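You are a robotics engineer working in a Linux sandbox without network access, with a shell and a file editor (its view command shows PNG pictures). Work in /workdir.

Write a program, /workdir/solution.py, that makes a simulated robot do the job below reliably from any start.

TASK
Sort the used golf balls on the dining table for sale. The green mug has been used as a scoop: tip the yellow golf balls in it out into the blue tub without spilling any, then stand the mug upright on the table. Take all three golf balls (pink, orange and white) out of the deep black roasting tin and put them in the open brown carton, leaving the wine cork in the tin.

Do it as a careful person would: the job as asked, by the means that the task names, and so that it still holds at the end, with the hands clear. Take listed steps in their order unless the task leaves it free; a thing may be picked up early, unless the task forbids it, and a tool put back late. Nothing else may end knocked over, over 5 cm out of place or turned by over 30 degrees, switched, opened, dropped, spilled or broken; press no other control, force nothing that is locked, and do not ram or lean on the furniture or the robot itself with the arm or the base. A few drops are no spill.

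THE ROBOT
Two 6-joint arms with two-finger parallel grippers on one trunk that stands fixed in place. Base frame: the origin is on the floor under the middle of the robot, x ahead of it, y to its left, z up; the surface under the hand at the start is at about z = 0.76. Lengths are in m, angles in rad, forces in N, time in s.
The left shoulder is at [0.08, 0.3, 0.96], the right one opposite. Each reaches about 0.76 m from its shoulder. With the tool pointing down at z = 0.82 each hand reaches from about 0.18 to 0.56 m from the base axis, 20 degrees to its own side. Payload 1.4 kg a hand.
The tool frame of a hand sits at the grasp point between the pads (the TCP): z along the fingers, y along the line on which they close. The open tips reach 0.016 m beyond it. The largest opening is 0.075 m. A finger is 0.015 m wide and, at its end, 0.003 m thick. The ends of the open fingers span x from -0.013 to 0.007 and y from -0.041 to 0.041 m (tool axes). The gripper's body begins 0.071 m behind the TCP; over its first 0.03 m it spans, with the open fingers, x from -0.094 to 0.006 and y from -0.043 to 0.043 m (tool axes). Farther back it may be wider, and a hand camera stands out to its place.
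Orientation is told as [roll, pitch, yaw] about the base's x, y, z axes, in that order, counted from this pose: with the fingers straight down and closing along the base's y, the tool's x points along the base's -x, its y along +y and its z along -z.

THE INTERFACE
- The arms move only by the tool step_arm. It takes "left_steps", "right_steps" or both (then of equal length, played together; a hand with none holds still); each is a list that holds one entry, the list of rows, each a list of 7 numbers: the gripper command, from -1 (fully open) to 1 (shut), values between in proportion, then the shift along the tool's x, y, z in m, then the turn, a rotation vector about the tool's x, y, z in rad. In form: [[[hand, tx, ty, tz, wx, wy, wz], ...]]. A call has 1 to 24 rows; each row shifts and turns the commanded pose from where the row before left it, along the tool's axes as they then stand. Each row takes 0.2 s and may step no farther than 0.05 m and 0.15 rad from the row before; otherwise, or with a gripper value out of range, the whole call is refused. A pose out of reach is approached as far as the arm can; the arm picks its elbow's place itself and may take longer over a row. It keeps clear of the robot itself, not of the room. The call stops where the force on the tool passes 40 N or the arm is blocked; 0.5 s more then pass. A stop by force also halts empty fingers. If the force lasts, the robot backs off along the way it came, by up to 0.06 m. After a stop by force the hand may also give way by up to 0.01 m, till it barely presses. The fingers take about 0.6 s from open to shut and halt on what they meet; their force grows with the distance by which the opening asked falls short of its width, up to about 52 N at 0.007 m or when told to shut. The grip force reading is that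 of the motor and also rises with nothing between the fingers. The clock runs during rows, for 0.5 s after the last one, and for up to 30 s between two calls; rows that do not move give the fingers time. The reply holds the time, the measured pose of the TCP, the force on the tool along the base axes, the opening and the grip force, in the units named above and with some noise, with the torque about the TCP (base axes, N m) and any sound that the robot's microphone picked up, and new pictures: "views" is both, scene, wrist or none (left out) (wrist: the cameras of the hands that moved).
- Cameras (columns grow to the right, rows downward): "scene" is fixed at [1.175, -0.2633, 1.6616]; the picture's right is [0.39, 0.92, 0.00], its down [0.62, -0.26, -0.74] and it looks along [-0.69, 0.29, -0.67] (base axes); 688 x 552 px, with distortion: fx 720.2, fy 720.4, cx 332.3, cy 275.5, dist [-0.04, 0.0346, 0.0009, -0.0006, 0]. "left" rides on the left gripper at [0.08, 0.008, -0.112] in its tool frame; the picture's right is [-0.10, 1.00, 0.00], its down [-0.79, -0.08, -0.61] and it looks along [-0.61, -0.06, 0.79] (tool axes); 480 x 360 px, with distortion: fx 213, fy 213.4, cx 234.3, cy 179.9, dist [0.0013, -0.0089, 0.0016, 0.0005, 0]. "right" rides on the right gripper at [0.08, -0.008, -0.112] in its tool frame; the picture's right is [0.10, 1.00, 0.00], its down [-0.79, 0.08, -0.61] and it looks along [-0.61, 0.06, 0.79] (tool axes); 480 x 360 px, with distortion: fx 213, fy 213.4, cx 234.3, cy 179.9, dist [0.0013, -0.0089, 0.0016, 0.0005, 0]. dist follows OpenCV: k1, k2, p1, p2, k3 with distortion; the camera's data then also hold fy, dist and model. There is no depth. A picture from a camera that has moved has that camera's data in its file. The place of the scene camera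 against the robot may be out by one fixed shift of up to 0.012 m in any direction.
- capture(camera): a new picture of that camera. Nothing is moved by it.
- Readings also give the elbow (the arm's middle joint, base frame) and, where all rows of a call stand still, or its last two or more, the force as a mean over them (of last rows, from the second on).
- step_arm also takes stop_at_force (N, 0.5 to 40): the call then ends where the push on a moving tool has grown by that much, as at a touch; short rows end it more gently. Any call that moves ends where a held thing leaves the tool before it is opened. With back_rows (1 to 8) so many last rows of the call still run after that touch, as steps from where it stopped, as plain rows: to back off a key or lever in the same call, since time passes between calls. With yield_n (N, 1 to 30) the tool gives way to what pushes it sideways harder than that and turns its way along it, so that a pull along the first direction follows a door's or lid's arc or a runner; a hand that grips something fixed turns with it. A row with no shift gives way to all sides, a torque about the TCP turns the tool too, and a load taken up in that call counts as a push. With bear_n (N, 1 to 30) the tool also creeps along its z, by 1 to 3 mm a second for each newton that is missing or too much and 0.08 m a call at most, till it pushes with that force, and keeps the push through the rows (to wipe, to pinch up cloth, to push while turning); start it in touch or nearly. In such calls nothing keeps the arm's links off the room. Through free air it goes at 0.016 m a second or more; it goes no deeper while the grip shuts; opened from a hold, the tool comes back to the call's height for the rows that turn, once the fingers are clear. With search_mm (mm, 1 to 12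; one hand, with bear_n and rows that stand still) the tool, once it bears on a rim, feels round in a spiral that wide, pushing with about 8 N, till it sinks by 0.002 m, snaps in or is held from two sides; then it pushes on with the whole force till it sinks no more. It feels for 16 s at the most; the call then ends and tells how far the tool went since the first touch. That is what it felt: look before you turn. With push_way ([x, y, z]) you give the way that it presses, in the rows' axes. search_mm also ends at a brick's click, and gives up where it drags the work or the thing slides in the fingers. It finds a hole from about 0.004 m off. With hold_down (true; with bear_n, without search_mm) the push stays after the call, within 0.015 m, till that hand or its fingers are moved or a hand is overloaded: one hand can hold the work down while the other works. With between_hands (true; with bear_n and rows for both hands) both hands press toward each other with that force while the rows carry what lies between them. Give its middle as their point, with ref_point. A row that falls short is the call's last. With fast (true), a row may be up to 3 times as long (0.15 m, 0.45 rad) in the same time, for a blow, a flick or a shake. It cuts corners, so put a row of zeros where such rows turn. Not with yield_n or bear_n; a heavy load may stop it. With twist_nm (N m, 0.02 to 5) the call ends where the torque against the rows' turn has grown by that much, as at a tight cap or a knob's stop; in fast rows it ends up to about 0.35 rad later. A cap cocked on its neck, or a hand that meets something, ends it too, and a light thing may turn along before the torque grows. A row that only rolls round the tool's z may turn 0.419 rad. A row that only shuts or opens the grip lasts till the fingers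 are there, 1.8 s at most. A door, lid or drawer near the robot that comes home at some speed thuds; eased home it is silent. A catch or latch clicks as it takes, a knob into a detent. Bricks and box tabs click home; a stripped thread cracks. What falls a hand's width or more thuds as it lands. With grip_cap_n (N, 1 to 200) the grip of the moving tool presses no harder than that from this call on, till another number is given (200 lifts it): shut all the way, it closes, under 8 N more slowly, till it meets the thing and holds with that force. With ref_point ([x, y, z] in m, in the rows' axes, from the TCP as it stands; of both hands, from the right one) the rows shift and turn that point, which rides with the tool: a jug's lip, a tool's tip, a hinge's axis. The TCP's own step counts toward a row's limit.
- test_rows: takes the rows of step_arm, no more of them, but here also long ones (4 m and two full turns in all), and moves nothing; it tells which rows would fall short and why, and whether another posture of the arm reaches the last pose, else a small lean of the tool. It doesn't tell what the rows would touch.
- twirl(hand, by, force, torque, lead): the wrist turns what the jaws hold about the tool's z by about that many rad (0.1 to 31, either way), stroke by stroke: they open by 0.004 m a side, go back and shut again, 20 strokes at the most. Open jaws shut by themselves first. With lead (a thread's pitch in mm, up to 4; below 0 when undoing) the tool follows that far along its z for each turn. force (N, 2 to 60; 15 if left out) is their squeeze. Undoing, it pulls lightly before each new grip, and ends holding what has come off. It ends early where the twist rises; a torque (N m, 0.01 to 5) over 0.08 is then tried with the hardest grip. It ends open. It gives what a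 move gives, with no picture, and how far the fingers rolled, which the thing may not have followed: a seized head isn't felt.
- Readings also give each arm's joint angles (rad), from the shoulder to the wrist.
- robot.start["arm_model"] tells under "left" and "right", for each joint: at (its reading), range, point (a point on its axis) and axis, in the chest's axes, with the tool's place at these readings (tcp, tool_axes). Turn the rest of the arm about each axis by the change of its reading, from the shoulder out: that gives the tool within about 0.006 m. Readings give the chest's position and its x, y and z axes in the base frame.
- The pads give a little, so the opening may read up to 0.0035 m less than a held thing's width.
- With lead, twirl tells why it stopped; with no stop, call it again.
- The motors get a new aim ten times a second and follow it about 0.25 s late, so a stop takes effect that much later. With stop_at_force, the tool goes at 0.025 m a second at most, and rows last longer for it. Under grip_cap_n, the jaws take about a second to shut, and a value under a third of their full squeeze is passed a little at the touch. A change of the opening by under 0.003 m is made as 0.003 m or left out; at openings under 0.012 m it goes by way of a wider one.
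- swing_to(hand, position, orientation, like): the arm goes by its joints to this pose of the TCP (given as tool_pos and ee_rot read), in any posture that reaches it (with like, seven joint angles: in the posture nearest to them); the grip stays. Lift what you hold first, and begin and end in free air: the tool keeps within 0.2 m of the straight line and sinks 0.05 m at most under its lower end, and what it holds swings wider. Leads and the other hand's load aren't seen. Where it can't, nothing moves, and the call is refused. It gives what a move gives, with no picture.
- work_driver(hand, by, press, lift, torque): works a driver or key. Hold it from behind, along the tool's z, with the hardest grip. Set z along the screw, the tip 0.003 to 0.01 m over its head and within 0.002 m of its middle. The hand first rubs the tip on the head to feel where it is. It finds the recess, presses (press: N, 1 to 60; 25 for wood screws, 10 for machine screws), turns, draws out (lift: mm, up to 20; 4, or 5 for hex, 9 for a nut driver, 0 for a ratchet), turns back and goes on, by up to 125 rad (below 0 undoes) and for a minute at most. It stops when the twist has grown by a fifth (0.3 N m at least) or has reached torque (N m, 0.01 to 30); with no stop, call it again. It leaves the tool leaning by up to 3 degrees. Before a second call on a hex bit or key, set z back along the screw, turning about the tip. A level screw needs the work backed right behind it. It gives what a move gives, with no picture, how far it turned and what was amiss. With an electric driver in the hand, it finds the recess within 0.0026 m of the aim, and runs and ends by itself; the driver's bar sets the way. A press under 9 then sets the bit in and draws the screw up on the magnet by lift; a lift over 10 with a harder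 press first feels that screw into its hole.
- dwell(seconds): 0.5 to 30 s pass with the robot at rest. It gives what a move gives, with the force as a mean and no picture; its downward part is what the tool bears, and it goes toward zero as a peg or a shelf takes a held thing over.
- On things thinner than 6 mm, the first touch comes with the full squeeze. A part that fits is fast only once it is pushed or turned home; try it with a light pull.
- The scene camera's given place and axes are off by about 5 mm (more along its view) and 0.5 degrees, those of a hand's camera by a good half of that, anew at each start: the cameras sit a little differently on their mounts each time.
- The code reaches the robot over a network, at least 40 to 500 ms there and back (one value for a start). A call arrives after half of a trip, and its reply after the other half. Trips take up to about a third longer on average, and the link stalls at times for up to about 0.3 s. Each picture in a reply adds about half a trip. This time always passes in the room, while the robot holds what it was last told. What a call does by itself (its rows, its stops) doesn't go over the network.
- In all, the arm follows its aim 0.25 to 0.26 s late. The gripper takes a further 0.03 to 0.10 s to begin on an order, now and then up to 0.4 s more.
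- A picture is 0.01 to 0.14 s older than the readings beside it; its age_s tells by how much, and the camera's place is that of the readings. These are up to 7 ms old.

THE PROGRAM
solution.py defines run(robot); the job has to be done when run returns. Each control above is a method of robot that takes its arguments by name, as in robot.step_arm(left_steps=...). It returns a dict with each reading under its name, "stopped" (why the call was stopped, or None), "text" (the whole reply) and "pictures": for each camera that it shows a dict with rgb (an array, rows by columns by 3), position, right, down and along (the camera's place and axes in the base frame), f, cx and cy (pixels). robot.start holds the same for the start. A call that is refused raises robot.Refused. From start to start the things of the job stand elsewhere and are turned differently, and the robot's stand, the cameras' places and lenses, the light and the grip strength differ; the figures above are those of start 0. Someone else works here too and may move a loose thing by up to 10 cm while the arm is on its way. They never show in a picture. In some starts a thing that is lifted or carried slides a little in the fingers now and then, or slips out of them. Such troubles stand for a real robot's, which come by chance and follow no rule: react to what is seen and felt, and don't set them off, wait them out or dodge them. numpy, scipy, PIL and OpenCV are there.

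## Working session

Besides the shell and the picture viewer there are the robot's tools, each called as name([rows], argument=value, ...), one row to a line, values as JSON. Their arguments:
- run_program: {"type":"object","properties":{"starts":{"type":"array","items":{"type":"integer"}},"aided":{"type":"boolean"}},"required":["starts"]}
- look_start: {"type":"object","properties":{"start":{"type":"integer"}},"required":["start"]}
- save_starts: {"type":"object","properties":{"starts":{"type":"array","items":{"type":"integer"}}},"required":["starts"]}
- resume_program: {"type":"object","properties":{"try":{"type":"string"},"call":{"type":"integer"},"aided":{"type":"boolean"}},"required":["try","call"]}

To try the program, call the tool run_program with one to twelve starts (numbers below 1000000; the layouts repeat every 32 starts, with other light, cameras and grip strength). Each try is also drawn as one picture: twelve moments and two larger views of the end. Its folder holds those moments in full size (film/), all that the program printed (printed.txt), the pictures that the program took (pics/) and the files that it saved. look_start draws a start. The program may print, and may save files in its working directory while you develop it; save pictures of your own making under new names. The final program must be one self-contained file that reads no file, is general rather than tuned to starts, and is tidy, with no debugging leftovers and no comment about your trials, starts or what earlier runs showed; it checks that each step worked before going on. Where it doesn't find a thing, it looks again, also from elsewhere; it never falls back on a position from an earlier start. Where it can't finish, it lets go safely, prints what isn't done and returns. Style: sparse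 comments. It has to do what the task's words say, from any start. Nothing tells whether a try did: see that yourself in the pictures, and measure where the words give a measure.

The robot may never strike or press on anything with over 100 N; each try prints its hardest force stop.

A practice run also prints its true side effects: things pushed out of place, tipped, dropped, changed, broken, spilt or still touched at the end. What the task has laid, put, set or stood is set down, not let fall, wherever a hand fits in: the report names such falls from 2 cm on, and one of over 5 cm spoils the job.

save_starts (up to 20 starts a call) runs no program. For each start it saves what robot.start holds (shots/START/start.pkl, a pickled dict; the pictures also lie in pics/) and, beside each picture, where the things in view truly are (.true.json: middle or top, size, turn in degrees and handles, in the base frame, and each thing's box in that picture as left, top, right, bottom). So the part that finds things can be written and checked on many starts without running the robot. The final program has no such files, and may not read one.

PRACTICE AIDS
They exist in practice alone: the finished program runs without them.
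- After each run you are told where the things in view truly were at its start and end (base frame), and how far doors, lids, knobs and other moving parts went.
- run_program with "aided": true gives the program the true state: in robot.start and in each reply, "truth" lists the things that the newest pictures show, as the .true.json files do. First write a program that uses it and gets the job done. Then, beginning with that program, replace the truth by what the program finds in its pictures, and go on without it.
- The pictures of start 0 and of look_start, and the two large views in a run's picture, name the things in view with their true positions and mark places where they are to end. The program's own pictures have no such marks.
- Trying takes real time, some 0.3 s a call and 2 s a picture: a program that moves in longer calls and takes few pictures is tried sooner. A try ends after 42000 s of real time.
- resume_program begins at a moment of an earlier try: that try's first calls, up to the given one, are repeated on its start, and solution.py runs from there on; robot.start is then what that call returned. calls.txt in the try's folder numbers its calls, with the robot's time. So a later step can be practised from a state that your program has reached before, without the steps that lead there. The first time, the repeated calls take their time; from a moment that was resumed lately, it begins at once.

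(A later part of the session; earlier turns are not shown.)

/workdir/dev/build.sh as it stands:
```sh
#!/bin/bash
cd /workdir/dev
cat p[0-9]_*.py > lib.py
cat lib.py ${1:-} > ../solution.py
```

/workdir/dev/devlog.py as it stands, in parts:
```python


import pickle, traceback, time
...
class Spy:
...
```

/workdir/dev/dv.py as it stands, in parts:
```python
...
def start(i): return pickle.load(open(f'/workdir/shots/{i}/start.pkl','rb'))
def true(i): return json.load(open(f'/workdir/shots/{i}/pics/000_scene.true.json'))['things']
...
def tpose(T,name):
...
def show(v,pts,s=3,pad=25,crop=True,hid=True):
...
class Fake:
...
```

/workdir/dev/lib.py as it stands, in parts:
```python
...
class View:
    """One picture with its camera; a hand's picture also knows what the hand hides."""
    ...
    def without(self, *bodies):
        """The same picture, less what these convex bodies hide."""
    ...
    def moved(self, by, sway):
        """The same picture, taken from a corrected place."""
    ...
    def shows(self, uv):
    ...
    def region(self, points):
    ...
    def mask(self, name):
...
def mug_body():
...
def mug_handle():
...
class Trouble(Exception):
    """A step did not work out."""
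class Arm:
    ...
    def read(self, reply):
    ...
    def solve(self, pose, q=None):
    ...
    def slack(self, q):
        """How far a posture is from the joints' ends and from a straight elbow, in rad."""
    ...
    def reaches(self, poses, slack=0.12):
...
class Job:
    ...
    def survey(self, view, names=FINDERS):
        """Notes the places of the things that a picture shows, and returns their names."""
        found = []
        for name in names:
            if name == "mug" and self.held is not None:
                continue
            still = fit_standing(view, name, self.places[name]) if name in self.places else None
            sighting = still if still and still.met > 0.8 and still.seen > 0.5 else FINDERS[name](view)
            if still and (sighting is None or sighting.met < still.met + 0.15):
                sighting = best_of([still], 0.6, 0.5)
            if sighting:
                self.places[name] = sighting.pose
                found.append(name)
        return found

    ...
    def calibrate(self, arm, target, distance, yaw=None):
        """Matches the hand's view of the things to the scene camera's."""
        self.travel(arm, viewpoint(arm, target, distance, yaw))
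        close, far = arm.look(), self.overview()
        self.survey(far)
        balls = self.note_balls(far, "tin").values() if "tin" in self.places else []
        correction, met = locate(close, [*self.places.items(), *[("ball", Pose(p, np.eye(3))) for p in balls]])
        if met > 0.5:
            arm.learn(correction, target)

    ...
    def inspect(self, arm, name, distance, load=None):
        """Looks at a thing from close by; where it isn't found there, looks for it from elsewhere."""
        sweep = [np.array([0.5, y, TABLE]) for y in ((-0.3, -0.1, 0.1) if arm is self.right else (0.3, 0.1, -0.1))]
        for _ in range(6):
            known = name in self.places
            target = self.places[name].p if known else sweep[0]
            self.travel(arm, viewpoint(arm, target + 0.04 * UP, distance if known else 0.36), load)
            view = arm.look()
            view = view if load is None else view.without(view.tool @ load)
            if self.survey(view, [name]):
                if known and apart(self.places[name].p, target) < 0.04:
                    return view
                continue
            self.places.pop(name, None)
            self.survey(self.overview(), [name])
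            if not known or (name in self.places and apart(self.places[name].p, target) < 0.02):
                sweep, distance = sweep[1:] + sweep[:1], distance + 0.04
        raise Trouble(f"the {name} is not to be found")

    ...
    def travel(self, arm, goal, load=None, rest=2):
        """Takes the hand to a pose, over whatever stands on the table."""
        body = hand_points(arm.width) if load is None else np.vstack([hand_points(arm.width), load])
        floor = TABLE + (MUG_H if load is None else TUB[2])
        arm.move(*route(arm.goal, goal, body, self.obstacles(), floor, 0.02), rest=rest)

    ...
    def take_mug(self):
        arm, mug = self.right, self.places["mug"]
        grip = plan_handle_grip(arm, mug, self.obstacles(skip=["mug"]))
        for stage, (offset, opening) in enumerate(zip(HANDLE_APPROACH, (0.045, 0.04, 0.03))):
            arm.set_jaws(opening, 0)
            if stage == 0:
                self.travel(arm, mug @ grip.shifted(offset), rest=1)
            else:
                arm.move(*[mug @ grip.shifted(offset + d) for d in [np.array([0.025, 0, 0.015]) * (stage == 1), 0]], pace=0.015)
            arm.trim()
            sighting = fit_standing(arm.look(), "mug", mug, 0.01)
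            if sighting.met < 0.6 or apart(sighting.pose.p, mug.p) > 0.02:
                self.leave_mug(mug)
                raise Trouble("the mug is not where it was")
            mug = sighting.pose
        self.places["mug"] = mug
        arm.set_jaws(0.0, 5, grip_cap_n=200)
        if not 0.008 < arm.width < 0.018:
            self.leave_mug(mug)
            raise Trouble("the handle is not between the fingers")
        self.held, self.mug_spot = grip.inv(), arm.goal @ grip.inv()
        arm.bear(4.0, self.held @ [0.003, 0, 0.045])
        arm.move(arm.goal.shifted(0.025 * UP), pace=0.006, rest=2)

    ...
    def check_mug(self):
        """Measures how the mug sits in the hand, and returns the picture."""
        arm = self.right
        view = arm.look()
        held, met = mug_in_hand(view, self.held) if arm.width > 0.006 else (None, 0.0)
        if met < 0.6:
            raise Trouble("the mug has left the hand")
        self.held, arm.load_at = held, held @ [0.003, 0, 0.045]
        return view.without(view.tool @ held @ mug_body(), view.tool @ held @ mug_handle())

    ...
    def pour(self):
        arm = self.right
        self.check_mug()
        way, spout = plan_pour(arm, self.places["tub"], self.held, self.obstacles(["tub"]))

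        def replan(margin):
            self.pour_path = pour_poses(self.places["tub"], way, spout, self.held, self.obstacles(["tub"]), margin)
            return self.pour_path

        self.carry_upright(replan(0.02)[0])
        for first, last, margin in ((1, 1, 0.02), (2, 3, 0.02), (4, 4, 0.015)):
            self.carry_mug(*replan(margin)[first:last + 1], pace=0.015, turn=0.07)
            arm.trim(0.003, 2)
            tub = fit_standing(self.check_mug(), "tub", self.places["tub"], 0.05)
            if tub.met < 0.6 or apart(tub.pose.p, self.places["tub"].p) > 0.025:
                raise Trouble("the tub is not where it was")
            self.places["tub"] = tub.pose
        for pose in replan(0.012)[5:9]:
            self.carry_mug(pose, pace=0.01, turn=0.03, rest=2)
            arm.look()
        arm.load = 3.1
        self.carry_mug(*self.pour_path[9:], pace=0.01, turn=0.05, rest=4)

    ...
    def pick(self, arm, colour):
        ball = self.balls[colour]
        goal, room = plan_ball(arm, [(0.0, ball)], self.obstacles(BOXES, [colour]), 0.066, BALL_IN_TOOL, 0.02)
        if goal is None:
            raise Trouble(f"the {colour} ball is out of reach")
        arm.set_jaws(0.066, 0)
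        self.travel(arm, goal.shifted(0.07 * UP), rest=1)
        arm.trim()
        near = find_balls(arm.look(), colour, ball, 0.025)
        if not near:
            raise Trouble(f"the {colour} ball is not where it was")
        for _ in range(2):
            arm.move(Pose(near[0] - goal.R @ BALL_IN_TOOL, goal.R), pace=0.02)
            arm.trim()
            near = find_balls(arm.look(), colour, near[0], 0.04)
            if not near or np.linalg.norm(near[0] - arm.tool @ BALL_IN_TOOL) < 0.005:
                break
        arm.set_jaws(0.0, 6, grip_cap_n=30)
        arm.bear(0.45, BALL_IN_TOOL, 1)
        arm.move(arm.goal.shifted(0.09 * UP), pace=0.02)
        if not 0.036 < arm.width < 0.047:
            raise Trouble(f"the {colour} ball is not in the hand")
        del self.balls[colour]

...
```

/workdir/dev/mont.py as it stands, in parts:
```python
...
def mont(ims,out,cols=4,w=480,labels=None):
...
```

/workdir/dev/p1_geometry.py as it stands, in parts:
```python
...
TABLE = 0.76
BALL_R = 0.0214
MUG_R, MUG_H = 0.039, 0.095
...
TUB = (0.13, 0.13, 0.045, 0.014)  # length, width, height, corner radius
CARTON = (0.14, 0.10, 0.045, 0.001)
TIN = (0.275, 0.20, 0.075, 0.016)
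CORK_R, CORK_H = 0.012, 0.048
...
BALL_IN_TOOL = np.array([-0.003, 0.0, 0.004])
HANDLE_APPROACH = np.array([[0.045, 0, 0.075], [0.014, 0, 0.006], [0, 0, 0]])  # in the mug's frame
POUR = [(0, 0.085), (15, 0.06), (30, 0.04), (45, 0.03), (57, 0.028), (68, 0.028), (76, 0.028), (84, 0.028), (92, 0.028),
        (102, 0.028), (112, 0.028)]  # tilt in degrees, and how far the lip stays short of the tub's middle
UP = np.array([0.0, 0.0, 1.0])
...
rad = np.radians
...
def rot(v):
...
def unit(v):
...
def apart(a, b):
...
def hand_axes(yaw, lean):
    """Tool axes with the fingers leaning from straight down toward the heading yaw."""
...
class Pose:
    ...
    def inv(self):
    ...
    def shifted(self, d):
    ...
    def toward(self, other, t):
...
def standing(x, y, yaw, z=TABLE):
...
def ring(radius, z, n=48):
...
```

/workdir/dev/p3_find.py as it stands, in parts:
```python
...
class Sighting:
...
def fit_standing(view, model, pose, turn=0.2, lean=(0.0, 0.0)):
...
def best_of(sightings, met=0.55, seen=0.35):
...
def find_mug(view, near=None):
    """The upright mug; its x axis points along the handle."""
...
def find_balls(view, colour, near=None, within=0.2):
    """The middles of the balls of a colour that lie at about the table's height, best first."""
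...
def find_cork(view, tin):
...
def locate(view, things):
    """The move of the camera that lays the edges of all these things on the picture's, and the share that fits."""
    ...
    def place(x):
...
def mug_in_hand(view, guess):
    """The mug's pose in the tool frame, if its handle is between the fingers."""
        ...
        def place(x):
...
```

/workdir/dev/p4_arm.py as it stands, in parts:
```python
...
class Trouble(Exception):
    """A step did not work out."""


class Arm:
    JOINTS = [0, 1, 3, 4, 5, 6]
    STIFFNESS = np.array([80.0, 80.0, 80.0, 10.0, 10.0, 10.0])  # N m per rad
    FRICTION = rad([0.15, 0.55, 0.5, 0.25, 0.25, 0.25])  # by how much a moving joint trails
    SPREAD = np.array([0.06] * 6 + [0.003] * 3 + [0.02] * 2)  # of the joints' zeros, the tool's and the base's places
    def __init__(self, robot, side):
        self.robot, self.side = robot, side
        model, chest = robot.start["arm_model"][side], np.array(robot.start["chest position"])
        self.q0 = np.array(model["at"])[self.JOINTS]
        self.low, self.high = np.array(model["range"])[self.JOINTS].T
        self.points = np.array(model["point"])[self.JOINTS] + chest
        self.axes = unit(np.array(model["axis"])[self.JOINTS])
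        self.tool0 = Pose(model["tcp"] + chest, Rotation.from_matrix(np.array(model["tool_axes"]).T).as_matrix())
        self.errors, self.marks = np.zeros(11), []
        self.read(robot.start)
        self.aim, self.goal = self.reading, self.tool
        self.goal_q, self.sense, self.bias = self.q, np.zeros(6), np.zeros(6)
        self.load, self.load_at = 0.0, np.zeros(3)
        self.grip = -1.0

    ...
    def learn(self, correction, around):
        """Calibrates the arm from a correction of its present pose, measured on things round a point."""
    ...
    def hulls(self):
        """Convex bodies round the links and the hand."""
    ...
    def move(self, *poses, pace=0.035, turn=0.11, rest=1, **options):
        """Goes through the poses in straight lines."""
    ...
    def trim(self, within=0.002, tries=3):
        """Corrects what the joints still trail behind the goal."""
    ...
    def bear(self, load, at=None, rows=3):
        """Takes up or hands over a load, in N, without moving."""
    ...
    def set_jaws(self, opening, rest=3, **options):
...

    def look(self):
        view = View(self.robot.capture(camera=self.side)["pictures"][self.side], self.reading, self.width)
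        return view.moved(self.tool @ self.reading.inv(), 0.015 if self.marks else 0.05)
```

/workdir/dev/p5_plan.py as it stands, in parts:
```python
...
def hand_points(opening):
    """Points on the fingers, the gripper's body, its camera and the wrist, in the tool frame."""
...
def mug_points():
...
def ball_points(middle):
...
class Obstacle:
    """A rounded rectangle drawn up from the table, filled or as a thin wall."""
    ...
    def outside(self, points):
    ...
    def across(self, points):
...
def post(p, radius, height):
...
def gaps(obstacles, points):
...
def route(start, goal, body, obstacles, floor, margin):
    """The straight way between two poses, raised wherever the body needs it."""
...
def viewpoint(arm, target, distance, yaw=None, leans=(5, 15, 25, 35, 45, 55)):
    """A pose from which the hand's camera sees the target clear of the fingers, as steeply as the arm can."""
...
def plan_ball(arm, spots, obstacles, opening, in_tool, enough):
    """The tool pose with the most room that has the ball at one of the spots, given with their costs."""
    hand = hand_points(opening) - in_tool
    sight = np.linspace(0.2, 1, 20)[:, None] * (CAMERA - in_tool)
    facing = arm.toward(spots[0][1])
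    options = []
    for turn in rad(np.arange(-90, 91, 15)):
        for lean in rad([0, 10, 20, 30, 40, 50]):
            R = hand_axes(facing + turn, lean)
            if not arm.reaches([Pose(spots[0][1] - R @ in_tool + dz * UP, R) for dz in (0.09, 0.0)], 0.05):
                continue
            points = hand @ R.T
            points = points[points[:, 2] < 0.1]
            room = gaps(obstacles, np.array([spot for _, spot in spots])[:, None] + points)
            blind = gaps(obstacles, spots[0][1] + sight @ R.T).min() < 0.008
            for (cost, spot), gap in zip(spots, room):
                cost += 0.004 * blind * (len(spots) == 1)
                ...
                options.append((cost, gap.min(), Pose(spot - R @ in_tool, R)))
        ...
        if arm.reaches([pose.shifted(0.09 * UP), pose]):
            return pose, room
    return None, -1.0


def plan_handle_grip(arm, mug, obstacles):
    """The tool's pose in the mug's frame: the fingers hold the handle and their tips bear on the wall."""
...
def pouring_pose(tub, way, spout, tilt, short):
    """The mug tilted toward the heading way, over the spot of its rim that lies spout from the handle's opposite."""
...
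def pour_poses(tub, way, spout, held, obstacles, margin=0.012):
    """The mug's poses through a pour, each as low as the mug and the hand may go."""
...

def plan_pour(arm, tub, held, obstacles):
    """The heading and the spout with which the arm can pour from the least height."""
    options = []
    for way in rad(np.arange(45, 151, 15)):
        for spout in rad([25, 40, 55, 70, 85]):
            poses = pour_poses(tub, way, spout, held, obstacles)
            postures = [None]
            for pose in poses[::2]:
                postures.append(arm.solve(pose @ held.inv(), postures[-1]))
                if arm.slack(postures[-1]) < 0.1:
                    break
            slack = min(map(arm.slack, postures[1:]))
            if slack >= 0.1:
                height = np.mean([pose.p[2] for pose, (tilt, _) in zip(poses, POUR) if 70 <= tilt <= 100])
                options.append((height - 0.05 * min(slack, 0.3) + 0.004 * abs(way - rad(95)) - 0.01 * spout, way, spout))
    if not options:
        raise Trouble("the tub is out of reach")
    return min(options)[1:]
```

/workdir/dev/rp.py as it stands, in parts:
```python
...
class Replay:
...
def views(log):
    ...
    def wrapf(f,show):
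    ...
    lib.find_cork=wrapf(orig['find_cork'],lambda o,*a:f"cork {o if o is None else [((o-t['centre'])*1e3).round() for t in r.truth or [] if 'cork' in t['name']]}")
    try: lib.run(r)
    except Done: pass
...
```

```bash
cd /workdir/dev && python3 - <<'E'
import re
s=open('p1_geometry.py').read()
s=s.replace("""POUR = [(0, 0.085), (15, 0.06), (30, 0.04), (45, 0.03), (57, 0.028), (68, 0.028), (76, 0.028), (84, 0.028), (92, 0.028),
        (102, 0.028), (112, 0.028)]  # tilt in degrees, and how far the lip stays short of the tub's middle""",
"""POUR = [(0, 0.085), (15, 0.06), (30, 0.04), (45, 0.03), (57, 0.028), (68, 0.028), (76, 0.028), (84, 0.028), (92, 0.028),
        (101, 0.028), (110, 0.028)]  # tilt in degrees, and how far the lip stays short of the tub's middle""")
open('p1_geometry.py','w').write(s)
s=open('p5_plan.py').read()
i=s.index('def plan_pour')
s=s[:i]+'''def plan_pour(arm, tub, held, obstacles):
    """The heading and the spout with which the arm can pour from the least height."""
    options = []
    facing = arm.toward(tub.p)
    for way in facing + rad(np.arange(50, 126, 7.5)):
        for spout in rad(np.arange(25, 101, 10)):
            if not arm.reaches([pouring_pose(tub, way, spout, rad(95), 0.028).shifted(0.12 * UP) @ held.inv()], 0.02):
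                continue
            poses = pour_poses(tub, way, spout, held, obstacles)
            q, slacks = None, []
            for pose in [*poses[:-2:2], *poses[-2:]]:
                q = arm.solve(pose @ held.inv(), q)
                slacks.append(arm.slack(q))
                if slacks[-1] < 0.04:
                    break
            if len(slacks) == 7:
                height = np.mean([pose.p[2] for pose in poses[6:9]])
                ease = 0.15 * min(*slacks[:-1], 0.3) + 0.008 * (slacks[-1] > 0.08)
                options.append((height - ease + 0.004 * abs(way - facing - rad(70)) - 0.01 * spout, way, spout))
    if not options:
        raise Trouble("the tub is out of reach")
    return min(options)[1:]


'''
open('p5_plan.py','w').write(s)
E
./build.sh; cat > t9.py <<'E'
from dv import *
import time
for i in (0,3,7,10,15,20,25):
  s=start(i); T=true(i); R=Arm(Fake(s),'right')
  mug,tub0,carton,tin=[tpose(T,n) for n in ('mug','clean-ball tub','sale carton','roasting tin')]
  for d,lean in (((0,0),55),((0,0),48),((0,0),65),((0,0),40),((.1,0),55),((0,.1),55),((0,-.1),55),((-.1,0),55)):
    tub=tub0.shifted([*d,0]); obs=[Obstacle(TUB,tub,True),Obstacle(CARTON,carton,True),Obstacle(TIN,tin,True)]
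    g=Pose([0.056,0,0.056],hand_axes(np.pi,rad(lean))); t0=time.time()
    try: way,sp=plan_pour(R,tub,g.inv(),obs)
    except Trouble: print(i,tub.p,lean,'NO'); continue
    t1=time.time(); P=pour_poses(tub,way,sp,g.inv(),obs)
    lip=np.array([-MUG_R*np.cos(sp),-MUG_R*np.sin(sp),MUG_H])
    print(i,tub.p[:2],lean,f'way {np.degrees(way):.0f} ({np.degrees(way-R.toward(tub.p)):.0f}) sp {np.degrees(sp):.0f} lipz {[round(float((p@lip)[2]),3) for p in P[5:9]]} slack {[round(float(R.slack(R.solve(p@g))),2) for p in (P[0],P[4],P[-2],P[-1])]} {t1-t0:.1f}s')
E
python3 t9.py
```

```text
0 [0.572 0.028] 55 way 105 (72) sp 65 lipz [0.837, 0.828, 0.821, 0.815] slack [1.16, 0.96, 0.35, 0.26] 0.8s
0 [0.572 0.028] 48 way 113 (80) sp 65 lipz [0.838, 0.829, 0.822, 0.815] slack [1.1, 0.97, 0.35, 0.14] 0.9s
0 [0.572 0.028] 65 way 98 (65) sp 75 lipz [0.838, 0.826, 0.821, 0.816] slack [0.87, 0.8, 0.37, 0.27] 1.0s
0 [0.572 0.028] 40 way 120 (88) sp 55 lipz [0.839, 0.831, 0.822, 0.815] slack [0.45, 0.87, 0.34, 0.09] 1.1s
0 [0.672 0.028] 55 way 108 (80) sp 65 lipz [0.837, 0.828, 0.822, 0.815] slack [0.75, 0.68, 0.47, 0.21] 0.9s
0 [0.572 0.128] 55 way 112 (72) sp 65 lipz [0.841, 0.841, 0.842, 0.842] slack [1.16, 0.85, 0.37, 0.29] 0.8s
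0 [ 0.572 -0.072] 55 way 97 (72) sp 65 lipz [0.837, 0.827, 0.821, 0.816] slack [0.99, 0.95, 0.33, 0.24] 0.8s
0 [0.472 0.028] 55 way 111 (73) sp 65 lipz [0.837, 0.828, 0.822, 0.815] slack [0.86, 0.94, 0.32, 0.22] 0.9s
3 [ 0.603 -0.043] 55 way 98 (72) sp 65 lipz [0.837, 0.825, 0.821, 0.816] slack [1.16, 0.95, 0.35, 0.26] 0.9s
3 [ 0.603 -0.043] 48 way 105 (80) sp 65 lipz [0.837, 0.827, 0.82, 0.816] slack [1.09, 0.97, 0.35, 0.14] 0.8s
3 [ 0.603 -0.043] 65 way 98 (72) sp 75 lipz [0.838, 0.826, 0.821, 0.816] slack [0.91, 0.96, 0.45, 0.2] 0.9s
3 [ 0.603 -0.043] 40 way 113 (88) sp 55 lipz [0.837, 0.828, 0.821, 0.815] slack [0.56, 0.93, 0.34, 0.1] 0.9s
3 [ 0.703 -0.043] 55 way 102 (80) sp 65 lipz [0.837, 0.826, 0.821, 0.816] slack [0.79, 0.7, 0.47, 0.21] 0.8s
3 [0.603 0.057] 55 way 106 (72) sp 65 lipz [0.837, 0.827, 0.82, 0.816] slack [1.18, 0.96, 0.37, 0.28] 0.8s
3 [ 0.603 -0.143] 55 way 89 (72) sp 65 lipz [0.837, 0.825, 0.821, 0.816] slack [1.01, 0.95, 0.33, 0.24] 0.9s
3 [ 0.503 -0.043] 55 way 110 (80) sp 65 lipz [0.837, 0.828, 0.821, 0.817] slack [0.96, 0.91, 0.44, 0.28] 1.0s
7 [0.575 0.056] 55 way 107 (72) sp 65 lipz [0.837, 0.828, 0.821, 0.815] slack [1.17, 0.96, 0.36, 0.27] 0.8s
7 [0.575 0.056] 48 way 115 (80) sp 65 lipz [0.837, 0.828, 0.822, 0.815] slack [1.06, 0.97, 0.36, 0.14] 0.9s
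7 [0.575 0.056] 65 way 100 (65) sp 75 lipz [0.838, 0.826, 0.821, 0.816] slack [0.91, 0.81, 0.38, 0.26] 1.3s
7 [0.575 0.056] 40 way 122 (88) sp 65 lipz [0.839, 0.831, 0.822, 0.815] slack [0.55, 0.89, 0.33, -1.0] 1.2s
7 [0.675 0.056] 55 way 110 (80) sp 65 lipz [0.837, 0.828, 0.821, 0.815] slack [0.61, 0.5, 0.39, 0.2] 0.7s
7 [0.575 0.156] 55 way 114 (72) sp 65 lipz [0.842, 0.842, 0.842, 0.842] slack [1.03, 0.66, 0.37, 0.3] 0.8s
7 [ 0.575 -0.044] 55 way 99 (72) sp 65 lipz [0.837, 0.826, 0.821, 0.816] slack [1.05, 0.95, 0.34, 0.25] 1.0s
7 [0.475 0.056] 55 way 113 (72) sp 65 lipz [0.837, 0.828, 0.822, 0.816] slack [0.94, 0.95, 0.33, 0.23] 0.9s
10 [0.638 0.027] 55 way 102 (72) sp 65 lipz [0.837, 0.827, 0.82, 0.815] slack [1.19, 0.87, 0.37, 0.29] 0.9s
10 [0.638 0.027] 48 way 110 (80) sp 65 lipz [0.837, 0.828, 0.822, 0.815] slack [0.79, 0.73, 0.37, 0.13] 0.8s
10 [0.638 0.027] 65 way 95 (65) sp 75 lipz [0.838, 0.826, 0.821, 0.816] slack [1.0, 0.82, 0.4, 0.25] 0.8s
10 [0.638 0.027] 40 way 110 (80) sp 65 lipz [0.837, 0.828, 0.822, 0.815] slack [0.48, 0.38, 0.23, -1.0] 0.7s
10 [0.738 0.027 0.76 ] 55 NO
10 [0.638 0.127] 55 way 116 (80) sp 75 lipz [0.839, 0.839, 0.84, 0.841] slack [0.67, 0.59, 0.34, 0.06] 0.7s
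10 [ 0.638 -0.073] 55 way 94 (73) sp 65 lipz [0.837, 0.826, 0.821, 0.816] slack [1.17, 0.96, 0.36, 0.27] 0.9s
10 [0.538 0.027] 55 way 107 (72) sp 65 lipz [0.837, 0.828, 0.821, 0.815] slack [1.09, 0.95, 0.34, 0.25] 0.8s
15 [ 0.595 -0.151] 55 way 88 (72) sp 65 lipz [0.837, 0.825, 0.821, 0.816] slack [0.96, 0.95, 0.33, 0.24] 0.8s
15 [ 0.595 -0.151] 48 way 96 (80) sp 65 lipz [0.837, 0.825, 0.821, 0.816] slack [1.07, 0.97, 0.33, 0.16] 0.8s
15 [ 0.595 -0.151] 65 way 88 (72) sp 75 lipz [0.838, 0.826, 0.821, 0.816] slack [0.75, 0.91, 0.46, 0.21] 0.9s
15 [ 0.595 -0.151] 40 way 103 (88) sp 55 lipz [0.837, 0.826, 0.821, 0.816] slack [0.91, 1.04, 0.32, 0.13] 0.8s
15 [ 0.695 -0.151] 55 way 86 (72) sp 65 lipz [0.837, 0.825, 0.821, 0.816] slack [1.19, 0.96, 0.37, 0.28] 0.8s
15 [ 0.595 -0.051] 55 way 97 (72) sp 65 lipz [0.837, 0.825, 0.821, 0.816] slack [1.12, 0.95, 0.34, 0.25] 0.9s
15 [ 0.595 -0.251] 55 way 78 (72) sp 65 lipz [0.837, 0.826, 0.821, 0.816] slack [0.89, 0.95, 0.32, 0.23] 0.9s
15 [ 0.495 -0.151] 55 way 106 (88) sp 65 lipz [0.837, 0.827, 0.82, 0.817] slack [0.81, 0.66, 0.44, 0.19] 0.8s
20 [ 0.564 -0.06 ] 55 way 98 (72) sp 65 lipz [0.837, 0.825, 0.821, 0.816] slack [0.98, 0.95, 0.33, 0.24] 0.8s
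20 [ 0.564 -0.06 ] 48 way 105 (80) sp 65 lipz [0.837, 0.827, 0.82, 0.815] slack [1.07, 0.97, 0.33, 0.16] 0.8s
20 [ 0.564 -0.06 ] 65 way 98 (72) sp 75 lipz [0.838, 0.826, 0.821, 0.816] slack [0.76, 0.92, 0.46, 0.21] 0.8s
20 [ 0.564 -0.06 ] 40 way 113 (88) sp 55 lipz [0.837, 0.828, 0.821, 0.815] slack [0.87, 1.04, 0.32, 0.12] 0.9s
20 [ 0.664 -0.06 ] 55 way 94 (72) sp 65 lipz [0.837, 0.825, 0.821, 0.816] slack [1.18, 0.96, 0.37, 0.28] 0.8s
20 [0.564 0.04 ] 55 way 107 (73) sp 65 lipz [0.837, 0.827, 0.82, 0.815] slack [1.16, 0.96, 0.35, 0.26] 0.8s
20 [ 0.564 -0.16 ] 55 way 88 (72) sp 65 lipz [0.837, 0.825, 0.821, 0.816] slack [0.83, 0.94, 0.31, 0.22] 0.9s
20 [ 0.464 -0.06 ] 55 way 111 (80) sp 65 lipz [0.837, 0.828, 0.821, 0.817] slack [0.78, 0.73, 0.41, 0.31] 0.9s
25 [ 0.574 -0.069] 55 way 97 (73) sp 65 lipz [0.837, 0.826, 0.821, 0.816] slack [1.0, 0.95, 0.33, 0.24] 0.8s
25 [ 0.574 -0.069] 48 way 104 (80) sp 65 lipz [0.837, 0.827, 0.82, 0.815] slack [1.07, 0.97, 0.33, 0.16] 0.8s
25 [ 0.574 -0.069] 65 way 97 (73) sp 75 lipz [0.838, 0.826, 0.821, 0.816] slack [0.78, 0.95, 0.46, 0.21] 0.8s
25 [ 0.574 -0.069] 40 way 112 (88) sp 55 lipz [0.837, 0.828, 0.821, 0.815] slack [0.85, 1.04, 0.32, 0.12] 0.8s
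25 [ 0.674 -0.069] 55 way 93 (72) sp 65 lipz [0.837, 0.825, 0.821, 0.816] slack [1.19, 0.94, 0.37, 0.28] 0.8s
25 [0.574 0.031] 55 way 105 (72) sp 65 lipz [0.837, 0.827, 0.82, 0.815] slack [1.16, 0.96, 0.35, 0.26] 0.8s
25 [ 0.574 -0.169] 55 way 87 (72) sp 65 lipz [0.837, 0.825, 0.821, 0.816] slack [0.86, 0.94, 0.32, 0.22] 0.8s
25 [ 0.474 -0.069] 55 way 109 (80) sp 65 lipz [0.837, 0.828, 0.821, 0.817] slack [0.81, 0.74, 0.41, 0.31] 0.8s
```

```bash
cd /workdir/dev && cat > p6_task.py <<'E'
# ---------------------------------------------------------------- the job

FINDERS = {"mug": find_mug, "tub": find_tub, "carton": find_carton, "tin": find_tin}
BOXES = {"tub": TUB, "carton": CARTON, "tin": TIN}
HOMES = {"orange": "carton", "white": "carton", "pink": "carton", "yellow": "tub"}
SALE = ("orange", "white", "pink")


class Job:
    def __init__(self, robot):
        self.robot = robot
        self.left, self.right = Arm(robot, "left"), Arm(robot, "right")
        self.places, self.cork = {}, None
        self.balls = {colour: [] for colour in HOMES}
        self.strangers = {colour: [] for colour in HOMES}  # lookalikes that are no part of the job
        self.held = None  # the mug in the right tool's frame
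        self.mug_spot, self.pour_path, self.tipped = None, [], False

    # ---- knowing where things are

    def overview(self, picture=None):
        view = View(picture or self.robot.capture(camera="scene")["pictures"]["scene"])
        view = view.without(*self.left.hulls(), *self.right.hulls())
        return view if self.held is None else view.without(self.right.tool @ self.held @ mug_points())

    def survey(self, view, names=FINDERS):
        """Notes the places of the things that a picture shows, and returns their names."""
        found = []
        for name in names:
            if name == "mug" and self.held is not None:
                continue
            still = fit_standing(view, name, self.places[name]) if name in self.places else None
            sighting = still if still and still.met > 0.8 and still.seen > 0.5 else FINDERS[name](view)
            if still and (sighting is None or sighting.met < still.met + 0.15):
                sighting = best_of([still], 0.6, 0.5)
            if sighting:
                self.places[name] = sighting.pose
                found.append(name)
        return found

    def holder(self, p):
        """The name of the vessel in which a point lies, or None."""
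        if "mug" in self.places and self.held is None and apart(p, self.places["mug"].p) < MUG_R:
            return "mug"
        return next((n for n, box in BOXES.items() if n in self.places and Obstacle(box, self.places[n]).outside(p) < 0), None)

    def note_balls(self, view, box, colours=SALE):
        """Notes the balls in a box, and returns the colours that the picture shows."""
        found = []
        for colour in colours:
            inside = [p for p in find_balls(view, colour, self.places[box].p) if self.holder(p) == box]
            if inside:
                self.balls[colour] = inside if colour == "yellow" else inside[:1]
                found.append(colour)
        return found

    def strays(self, view, colour):
        """The balls of a colour that lie loose on the table and weren't there before."""
        return [p for p in find_balls(view, colour)
                if self.holder(p) is None and all(apart(p, q) > 0.045 for q in self.strangers[colour])]

    def calibrate(self, arm, target, distance, yaw=None):
        """Matches the hand's view of the things to the scene camera's."""
        self.travel(arm, viewpoint(arm, target, distance, yaw))
        close, far = arm.look(), self.overview()
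        self.survey(far)
        shown = self.note_balls(far, "tin") if "tin" in self.places else []
        balls = [("ball", Pose(self.balls[colour][0], np.eye(3))) for colour in shown]
        correction, met = locate(close, [*self.places.items(), *balls])
        if met > 0.5:
            arm.learn(correction, target)
            close = close.moved(correction, 0.015)
        for colour, view in itertools.product(SALE if self.tipped else HOMES, (close, far)):
            self.strangers[colour] += self.strays(view, colour)

    def obstacles(self, hollow=(), but=None):
        """All that is known to stand on the table, but for the thing at one place."""
        found = [Obstacle(box, self.places[n], n in hollow) for n, box in BOXES.items() if n in self.places]
        mug = self.places.get("mug")
        if mug and self.held is None and but is not mug:
            found += [post(mug.p, MUG_R, MUG_H), post(mug @ [MUG_R + 0.02, 0, 0], 0.02, MUG_H)]
        if self.cork is not None:
            found.append(post(self.cork, CORK_R, CORK_H))
        return found + [post(p, BALL_R, 2 * BALL_R + 0.003) for ps in self.balls.values() for p in ps if p is not but]

    def sweep(self, arm):
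        return [np.array([0.5, arm.sign * y, TABLE]) for y in (0.3, 0.1, -0.1)]

    def inspect(self, arm, name, distance, load=None):
        """Looks at a thing from close by; where it isn't found there, looks for it from elsewhere."""
        sweep = self.sweep(arm)
        for _ in range(6):
            known = name in self.places
            target = self.places[name].p if known else sweep[0]
            self.travel(arm, viewpoint(arm, target + 0.04 * UP, distance if known else 0.36), load)
            view = arm.look(load)
            if self.survey(view, [name]):
                if known and apart(self.places[name].p, target) < 0.04:
                    return view
                continue
            self.places.pop(name, None)
            self.survey(self.overview(), [name])
            if not known or (name in self.places and apart(self.places[name].p, target) < 0.02):
                sweep, distance = sweep[1:] + sweep[:1], distance + 0.04
        raise Lost(f"the {name} is not to be found")

    # ---- moving

    def travel(self, arm, goal, load=None, rest=2):
        """Takes the hand to a pose, over whatever stands on the table."""
        body = hand_points(arm.width) if load is None else np.vstack([hand_points(arm.width), load])
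        floor = TABLE + (MUG_H if load is None else TUB[2])
        arm.move(*route(arm.goal, goal, body, self.obstacles(), floor, 0.02), rest=rest)

    def park(self, arm):
        spot = np.array([0.29, arm.sign * 0.4, 0.96])
        if np.linalg.norm(arm.goal.p - spot) > 0.03:
            self.travel(arm, Pose(spot, hand_axes(arm.toward(spot), 0.0)))

    # ---- the mug

    def take_mug(self):
        arm, mug = self.right, self.places["mug"]
        grip = plan_handle_grip(arm, mug, self.obstacles(but=mug))
        for stage, (offset, opening) in enumerate(zip(HANDLE_APPROACH, (0.045, 0.04, 0.03))):
            arm.set_jaws(opening, 0)
            if stage == 0:
                self.travel(arm, mug @ grip.shifted(offset), rest=1)
            else:
                arm.move(*[mug @ grip.shifted(offset + d) for d in [np.array([0.025, 0, 0.015]) * (stage == 1), 0]], pace=0.015)
            arm.trim()
            sighting = fit_standing(arm.look(), "mug", mug, 0.01)
            if sighting.met < 0.6 or apart(sighting.pose.p, mug.p) > 0.02:
                raise Trouble("the mug is not where it was")
            mug = sighting.pose
        self.places["mug"] = mug
        arm.set_jaws(0.0, 5, grip_cap_n=200)
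        if not 0.008 < arm.width < 0.018:
            raise Trouble("the handle is not between the fingers")
        self.held, self.mug_spot = grip.inv(), arm.goal @ grip.inv()
        arm.bear(4.0, self.held @ [0.003, 0, 0.045])
        arm.move(arm.goal.shifted(0.025 * UP), pace=0.006, rest=2)

    def leave_mug(self):
        arm = self.right
        self.held, self.pour_path, arm.load = None, [], 0.0
        back = -unit(arm.goal.R[:, 2] * [1, 1, 0])
        arm.set_jaws(0.045)
        arm.move(arm.goal.shifted(0.025 * back + 0.015 * UP), arm.goal.shifted(0.03 * back + 0.06 * UP), pace=0.015)

    def check_mug(self):
        """Measures how the mug sits in the hand, and returns the picture."""
        arm = self.right
        if arm.width < 0.006:
            raise Trouble("the mug has left the hand")
        view = arm.look()
        held, met = mug_in_hand(view, self.held)
        if met > 0.6:
            self.held, arm.load_at = held, held @ [0.003, 0, 0.045]
        return view.without(view.tool @ self.held @ mug_body(), view.tool @ self.held @ mug_handle())

    def carry_mug(self, *poses, **options):
        self.right.move(*[pose @ self.held.inv() for pose in poses], **options)

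    def carry_upright(self, goal):
        body = np.vstack([mug_points(), self.held.inv() @ hand_points(self.right.width)])
        self.carry_mug(*route(self.right.goal @ self.held, goal, body, self.obstacles(), TABLE + 0.02, 0.018), pace=0.02, turn=0.08)

    def pour(self):
        arm = self.right
        self.check_mug()
        way, spout = plan_pour(arm, self.places["tub"], self.held, self.obstacles(["tub"]))

        def replan(margin):
            self.pour_path = pour_poses(self.places["tub"], way, spout, self.held, self.obstacles(["tub"]), margin)
            return self.pour_path

        self.carry_upright(replan(0.02)[0])
        for first, last, margin in ((1, 1, 0.02), (2, 3, 0.02), (4, 4, 0.015)):
            self.carry_mug(*replan(margin)[first:last + 1], pace=0.015, turn=0.07)
            arm.trim(0.003, 2)
            tub = fit_standing(self.check_mug(), "tub", self.places["tub"], 0.05)
            if tub.seen < 0.25 and first > 1:
                continue
            if tub.met < 0.55 or apart(tub.pose.p, self.places["tub"].p) > 0.025:
                raise Trouble("the tub is not where it was")
            self.places["tub"] = tub.pose
        *slow, steep, steepest = replan(0.012)[5:]
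        self.tipped = True
        for pose in slow:
            self.carry_mug(pose, pace=0.01, turn=0.03, rest=2)
        arm.load = 3.1
        ends = [steep, steepest] if arm.reaches([pose @ self.held.inv() for pose in (*slow, steep, steepest)], 0.05) else [steep]
        self.carry_mug(*ends, pace=0.01, turn=0.05, rest=5)

    def stand_mug(self):
        arm = self.right
        if self.pour_path:
            upright = (arm.goal @ self.held).R[2, 2]
            back = [pose.shifted(0.015 * UP) for pose in self.pour_path[::-1] if pose.R[2, 2] > upright]
            self.carry_mug((arm.goal @ self.held).shifted(0.015 * UP), *back, pace=0.025, turn=0.1)
            self.pour_path = []
        self.survey(self.check_mug(), ["tub"])
        self.survey(self.overview(), ["carton"])
        self.carry_upright(plan_stand(arm, self.mug_spot, self.held, self.obstacles()).shifted(0.02 * UP))
        self.check_mug()
        spot = plan_stand(arm, self.mug_spot, self.held, self.obstacles())
        self.carry_mug(spot.shifted(0.006 * UP), pace=0.006)
        arm.bear(0.0)
        self.carry_mug(spot, pace=0.004)
        self.places["mug"] = standing(*spot.p[:2], spot.yaw)
        self.leave_mug()

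    def free_mug_hand(self):
        arm = self.right
        for _ in range(2):
            try:
                if self.held is not None and arm.width > 0.006:
                    self.stand_mug()
                elif arm.goal.p[2] < TABLE + 0.14 or self.held is not None:
                    self.leave_mug()
                return
            except Trouble as trouble:
                print(trouble)

    def empty_mug(self):
        """Returns whether the mug stands empty."""
        arm = self.right
        self.park(self.left)
        self.calibrate(arm, np.array([0.52, -0.1, TABLE]), 0.42, 0.1)
        if "tub" not in self.places:
            self.inspect(arm, "tub", 0.36)
        self.calibrate(arm, self.places["tub"].p + 0.04 * UP, 0.28)
        for tries_left in range(6, -1, -1):
            try:
                view = self.inspect(arm, "mug", 0.26)
                if self.tipped and mug_is_empty(view, self.places["mug"]):
                    return True
                if tries_left:
                    self.take_mug()
                    self.pour()
                    self.stand_mug()
            except Trouble as trouble:
                print(trouble)
                self.free_mug_hand()
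                if self.held is None:
                    self.inspect(arm, "tub", 0.3)
        return False

    # ---- the balls

    def pick(self, arm, colour, ball):
        goal, _ = plan_ball(arm, [(0.0, ball)], self.obstacles(BOXES, ball), 0.066, BALL_IN_TOOL, 0.02)
        arm.set_jaws(0.066, 0)
        self.travel(arm, goal.shifted(0.07 * UP), rest=1)
        arm.trim()
        near = find_balls(arm.look(), colour, ball, 0.025)
        if not near:
            raise Trouble(f"the {colour} ball is not where it was")
        for _ in range(2):
            arm.move(Pose(near[0] - goal.R @ BALL_IN_TOOL, goal.R), pace=0.02)
            arm.trim()
            near = find_balls(arm.look(), colour, near[0], 0.04)
            if not near or np.linalg.norm(near[0] - arm.tool @ BALL_IN_TOOL) < 0.005:
                break
        arm.set_jaws(0.0, 6, grip_cap_n=30)
        if arm.holds_ball():
            self.balls[colour] = [p for p in self.balls[colour] if p is not ball]
            arm.bear(0.45, BALL_IN_TOOL, 1)
            arm.move(arm.goal.shifted(0.02 * UP), pace=0.01)
        if not arm.holds_ball():
            raise Trouble(f"the {colour} ball is not in the hand")

    def plan_put(self, arm, box, filling):
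        """The pose at which to let go; while the box is filling, at its ends, to leave room for more."""
        size, obstacles, spots = BOXES[box], self.obstacles(BOXES), []
        for x, y, drop in itertools.product(np.linspace(-1, 1, 9) * (size[0] / 2 - 0.032),
                                            np.linspace(-1, 1, 5) * (size[1] / 2 - 0.032), (0.002, 0.007)):
            p = self.places[box] @ [x, y, BALL_R + 0.002 + drop]
            room = min(o.across(p) for o in obstacles) - BALL_R
            spots.append((0.3 * drop - min(room, 0.008) - filling * (0.15 * abs(x) + 0.05 * abs(y)), p))
        return plan_ball(arm, sorted(spots, key=lambda s: s[0])[:50], obstacles, 0.052, BALL_IN_TOOL, 0.008)[0]

    def put(self, arm, colour, box):
        load = ball_points(BALL_IN_TOOL)
        others = [c for c in HOMES if HOMES[c] == box and (c != colour or c == "yellow")]
        filling = sum(self.holder(p) == box for c in others for p in self.balls[c]) < 2
        goal = self.plan_put(arm, box, filling)
        for _ in range(4):
            self.travel(arm, goal.shifted(0.06 * UP), load, 1)
            arm.trim()
            view = arm.look(load)
            sighting = fit_standing(view, box, self.places[box], 0.05)
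            if sighting.met > 0.55 and sighting.seen > 0.3 and apart(sighting.pose.p, self.places[box].p) < 0.025:
                self.places[box] = sighting.pose
            else:
                view = self.inspect(arm, box, 0.24, load)
            self.note_balls(view, box, others)
            goal = self.plan_put(arm, box, filling)
            if apart(goal.p, arm.goal.p) < 0.04:
                break
        self.travel(arm, goal.shifted(0.06 * UP), load, 0)
        if not arm.holds_ball():
            raise Trouble(f"the {colour} ball has left the hand")
        arm.move(goal, pace=0.012)
        arm.trim()
        self.balls[colour].append(goal @ BALL_IN_TOOL)
        self.leave_ball(arm)
        self.note_balls(arm.look(), box, {colour, *others})

    def leave_ball(self, arm):
        arm.load = 0.0
        arm.set_jaws(max(arm.width, 0.052), 4)
        arm.move(arm.goal.shifted(max(TABLE + 0.12 - arm.goal.p[2], 0.0) * UP), pace=0.02)

    def look_into(self, box, colours=SALE):
        """Looks for balls in a box from close by; those that aren't seen there are forgotten."""
        arm = self.left if self.places[box].p[1] > -0.22 else self.right
        self.park(self.other(arm))
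        view = self.inspect(arm, box, 0.34 if box == "tin" else 0.24)
        for colour in colours:
            self.balls[colour] = [p for p in self.balls[colour] if self.holder(p) != box]
        if box == "tin":
            self.cork = find_cork(view, self.places["tin"])
        return self.note_balls(view, box, colours)

    def other(self, arm):
        return self.right if arm is self.left else self.left

    def seek(self, colour):
        """The place of a ball that is not in the tin."""
        for box in ("carton", "tub", "tin"):
            if self.look_into(box, [colour]):
                return self.balls[colour][0]
        for arm in (self.left, self.right):
            self.park(self.other(arm))
            for target in self.sweep(arm)[::-1]:
                self.travel(arm, viewpoint(arm, target, 0.36))
                found = self.strays(arm.look(), colour)
                if found:
                    self.balls[colour] = [min(found, key=lambda p: apart(p, target))]
                    return self.balls[colour][0]
        raise Lost(f"the {colour} ball is not to be found")

    def fetch(self, colour, ball):
        """Takes a ball to where it belongs."""
        box = HOMES[colour]
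        arm = self.left if ball[1] > -0.12 else self.right
        self.park(self.other(arm))
        try:
            self.pick(arm, colour, ball)
            self.put(arm, colour, box)
        except Trouble as trouble:
            print(trouble)
            self.free_ball_hand(arm, colour, [box, self.holder(ball) or "tin"])

    def free_ball_hand(self, arm, colour, boxes):
        for box in [*boxes, None]:
            try:
                if not arm.holds_ball():
                    return self.leave_ball(arm)
                if box:
                    self.put(arm, colour, box)
            except Trouble as trouble:
                print(trouble)

    def move_balls(self):
        """Returns the colours that are not in the carton."""
        arm = self.left
        self.park(self.right)
        self.calibrate(arm, np.array([0.52, 0.1, TABLE]), 0.42, -0.1)
        for box in BOXES:
            if box not in self.places:
                self.inspect(arm, box, 0.36)
        self.calibrate(arm, self.places["carton"].p + 0.04 * UP, 0.28)
        tries = {colour: 5 for colour in SALE}
        for _ in range(20):
            to_do = [c for c in SALE if tries[c] and not any(self.holder(p) == "carton" for p in self.balls[c])]
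            if not to_do:
                there = self.look_into("carton")
                if all(c in there or not tries[c] for c in SALE):
                    return [c for c in SALE if c not in there]
                continue
            colour = to_do[0]
            tries[colour] -= 1
            try:
                ball = self.balls[colour][0] if colour in self.look_into("tin") else self.seek(colour)
                if self.holder(ball) != "carton":
                    self.fetch(colour, ball)
            except Lost as lost:
                print(lost)
                tries[colour] = 0
        return to_do

    def work(self, undone):
        self.survey(self.overview(self.robot.start["pictures"]["scene"]))
        if self.empty_mug():
            undone.remove("the mug is not standing empty")
        missing = self.move_balls()
        undone.remove("the balls are not in the carton")
        undone += [f"the {colour} ball is not in the carton" for colour in missing]
        self.park(self.left)
        self.park(self.right)


def run(robot):
    undone = ["the mug is not standing empty", "the balls are not in the carton"]
    try:
        Job(robot).work(undone)
    except (Trouble, Lost, robot.Refused) as trouble:
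        print(trouble)
    print("Not done: " + "; ".join(undone) if undone else "Done.")


E
python3 - <<'E'
s=open('p4_arm.py').read()
s=s.replace('''    """A step did not work out."""

''','''    """A step did not work out."""


class Lost(Exception):
    """A thing is nowhere to be seen."""

''',1)
s=s.replace("self.robot, self.side = robot, side\n","self.robot, self.side, self.sign = robot, side, 1 if side == \"left\" else -1\n")
s=s.replace('''    def look(self):
        view = View(self.robot.capture(camera=self.side)["pictures"][self.side], self.reading, self.width)
        return view.moved(self.tool @ self.reading.inv(), 0.015 if self.marks else 0.05)
''','''    def holds_ball(self):
        return self.grip > 0.9 and 0.034 < self.width < 0.047

    def look(self, load=None):
        view = View(self.robot.capture(camera=self.side)["pictures"][self.side], self.reading, self.width)
        view = view.moved(self.tool @ self.reading.inv(), 0.015 if self.marks else 0.05)
        return view if load is None else view.without(self.tool @ load)
''')
open('p4_arm.py','w').write(s)
s=open('p5_plan.py').read()
s=s.replace('''            return pose, room
    return None, -1.0
''','''            return pose, room
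    raise Trouble(f"the {arm.side} hand cannot reach the spot")
''')
s+='''def plan_stand(arm, spot, held, obstacles):
    """The free pose nearest to spot in which the mug can be let go, tipped on its foot's edge if the hand needs that."""
    hand, foot = held.inv() @ hand_points(0.045), np.array([0.004 - MUG_R, 0, 0])
    shifts = sorted(itertools.product(np.arange(-3, 4) * 0.02, np.arange(-6, 5) * 0.02), key=lambda d: np.hypot(2 * d[0], d[1]))
    for shift, tip in itertools.product(shifts, rad([0, 5, 10, 15, 20, 25])):
        turn = rot([0, -tip, 0])
        pose = spot.shifted([*shift, 0]) @ Pose(foot - turn @ foot, turn)
        if (pose @ hand)[:, 2].min() > spot.p[2] + 0.012 and gaps(obstacles, pose @ np.vstack([hand, mug_points()])).min() > 0.005:
            if arm.reaches([pose @ held.inv()], 0.05):
                return pose
    return spot


'''
open('p5_plan.py','w').write(s)
s=open('p3_find.py').read()
s+='''def mug_is_empty(view, mug):
    mouth = view.region(mug @ ring(MUG_R - 0.004, MUG_H))
    return (mouth & view.mask("yellow")).sum() < 0.015 * mouth.sum()


'''
open('p3_find.py','w').write(s)
s=open('rp.py').read()
s=s.replace("    try: lib.run(r)","    lib.mug_is_empty=wrapf(orig['mug_is_empty'],lambda o,*a:f'empty {o}')\n    try: lib.run(r)")
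open('rp.py','w').write(s)
E
./build.sh devlog.py; python3 -c "import lib"; cat > t10.py <<'E'
from dv import *
from rp import load,views
ims=[]
for d in sys.argv[1:]:
    log=load(d)
    for i,k,v,T in views(log):
        if k!='right' or not T or not any(t['name']=='mug' for t in T): continue
        m=tpose(T,'mug')
        if v.eye[2]>.97 and apart(v.eye,m.p)<.25:
            s=find_mug(v)
            if s is None: continue
            mouth=v.region(s.pose@ring(MUG_R-.004,MUG_H)); print(d,i,(mouth&v.mask('yellow')).sum()/mouth.sum(),s.pose.inv()@v.eye)
            ims.append(show(v,s.pose@ring(MUG_R-.004,MUG_H,12),2,40))
mont(ims,4,300)
E
head -20 mont.py; python3 t10.py 007_start0 007_start7
```

```text
import sys,cv2,numpy as np
def mont(ims,out,cols=4,w=480,labels=None):
    h=int(w*0.75); T=[]
    for i,im in enumerate(ims):
        if isinstance(im,str): lab=im.split('/')[-1][:-4]; im=cv2.imread(im)
        else: lab=labels[i] if labels else str(i)
        s=min(w/im.shape[1],h/im.shape[0]); im=cv2.resize(im,None,fx=s,fy=s,interpolation=cv2.INTER_AREA if s<1 else cv2.INTER_CUBIC)
        c=np.zeros((h,w,3),np.uint8); c[:im.shape[0],:im.shape[1]]=im[:h,:w]
        cv2.putText(c,lab,(4,16),0,0.55,(0,0,255),2); T.append(c)
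    while len(T)%cols: T.append(np.zeros((h,w,3),np.uint8))
    cv2.imwrite(out,np.vstack([np.hstack(T[i:i+cols]) for i in range(0,len(T),cols)]))
if __name__=='__main__':
    mont(sys.argv[3:],'/workdir/dev/m.png',int(sys.argv[1]),int(sys.argv[2]))
007_start0 0 0.033608116677235254 [0.2232 0.0898 0.2344]
007_start0 7 0.17619392185238783 [0.1498 0.0346 0.2579]
007_start0 54 0.0 [0.1403 0.0277 0.2666]
007_start7 9 0.22622377622377624 [0.1396 0.0549 0.264 ]
007_start7 55 0.0 [0.1321 0.0493 0.2744]Traceback (most recent call last):
  File "/workdir/dev/t10.py", line 14, in <module>
    mont(ims,4,300)
    ~~~~^^^^^^^^^^^
  File "/workdir/dev/mont.py", line 11, in mont
    cv2.imwrite(out,np.vstack([np.hstack(T[i:i+cols]) for i in range(0,len(T),cols)]))
    ~~~~~~~~~~~^^^^^^^^^^^^^^^^^^^^^^^^^^^^^^^^^^^^^^^^^^^^^^^^^^^^^^^^^^^^^^^^^^^^^^^
cv2.error: OpenCV(4.12.0) :-1: error: (-5:Bad argument) in function 'imwrite'
> Overload resolution failed:
>  - Expected 'filename' to be a str or path-like object
>  - Expected 'filename' to be a str or path-like object
```

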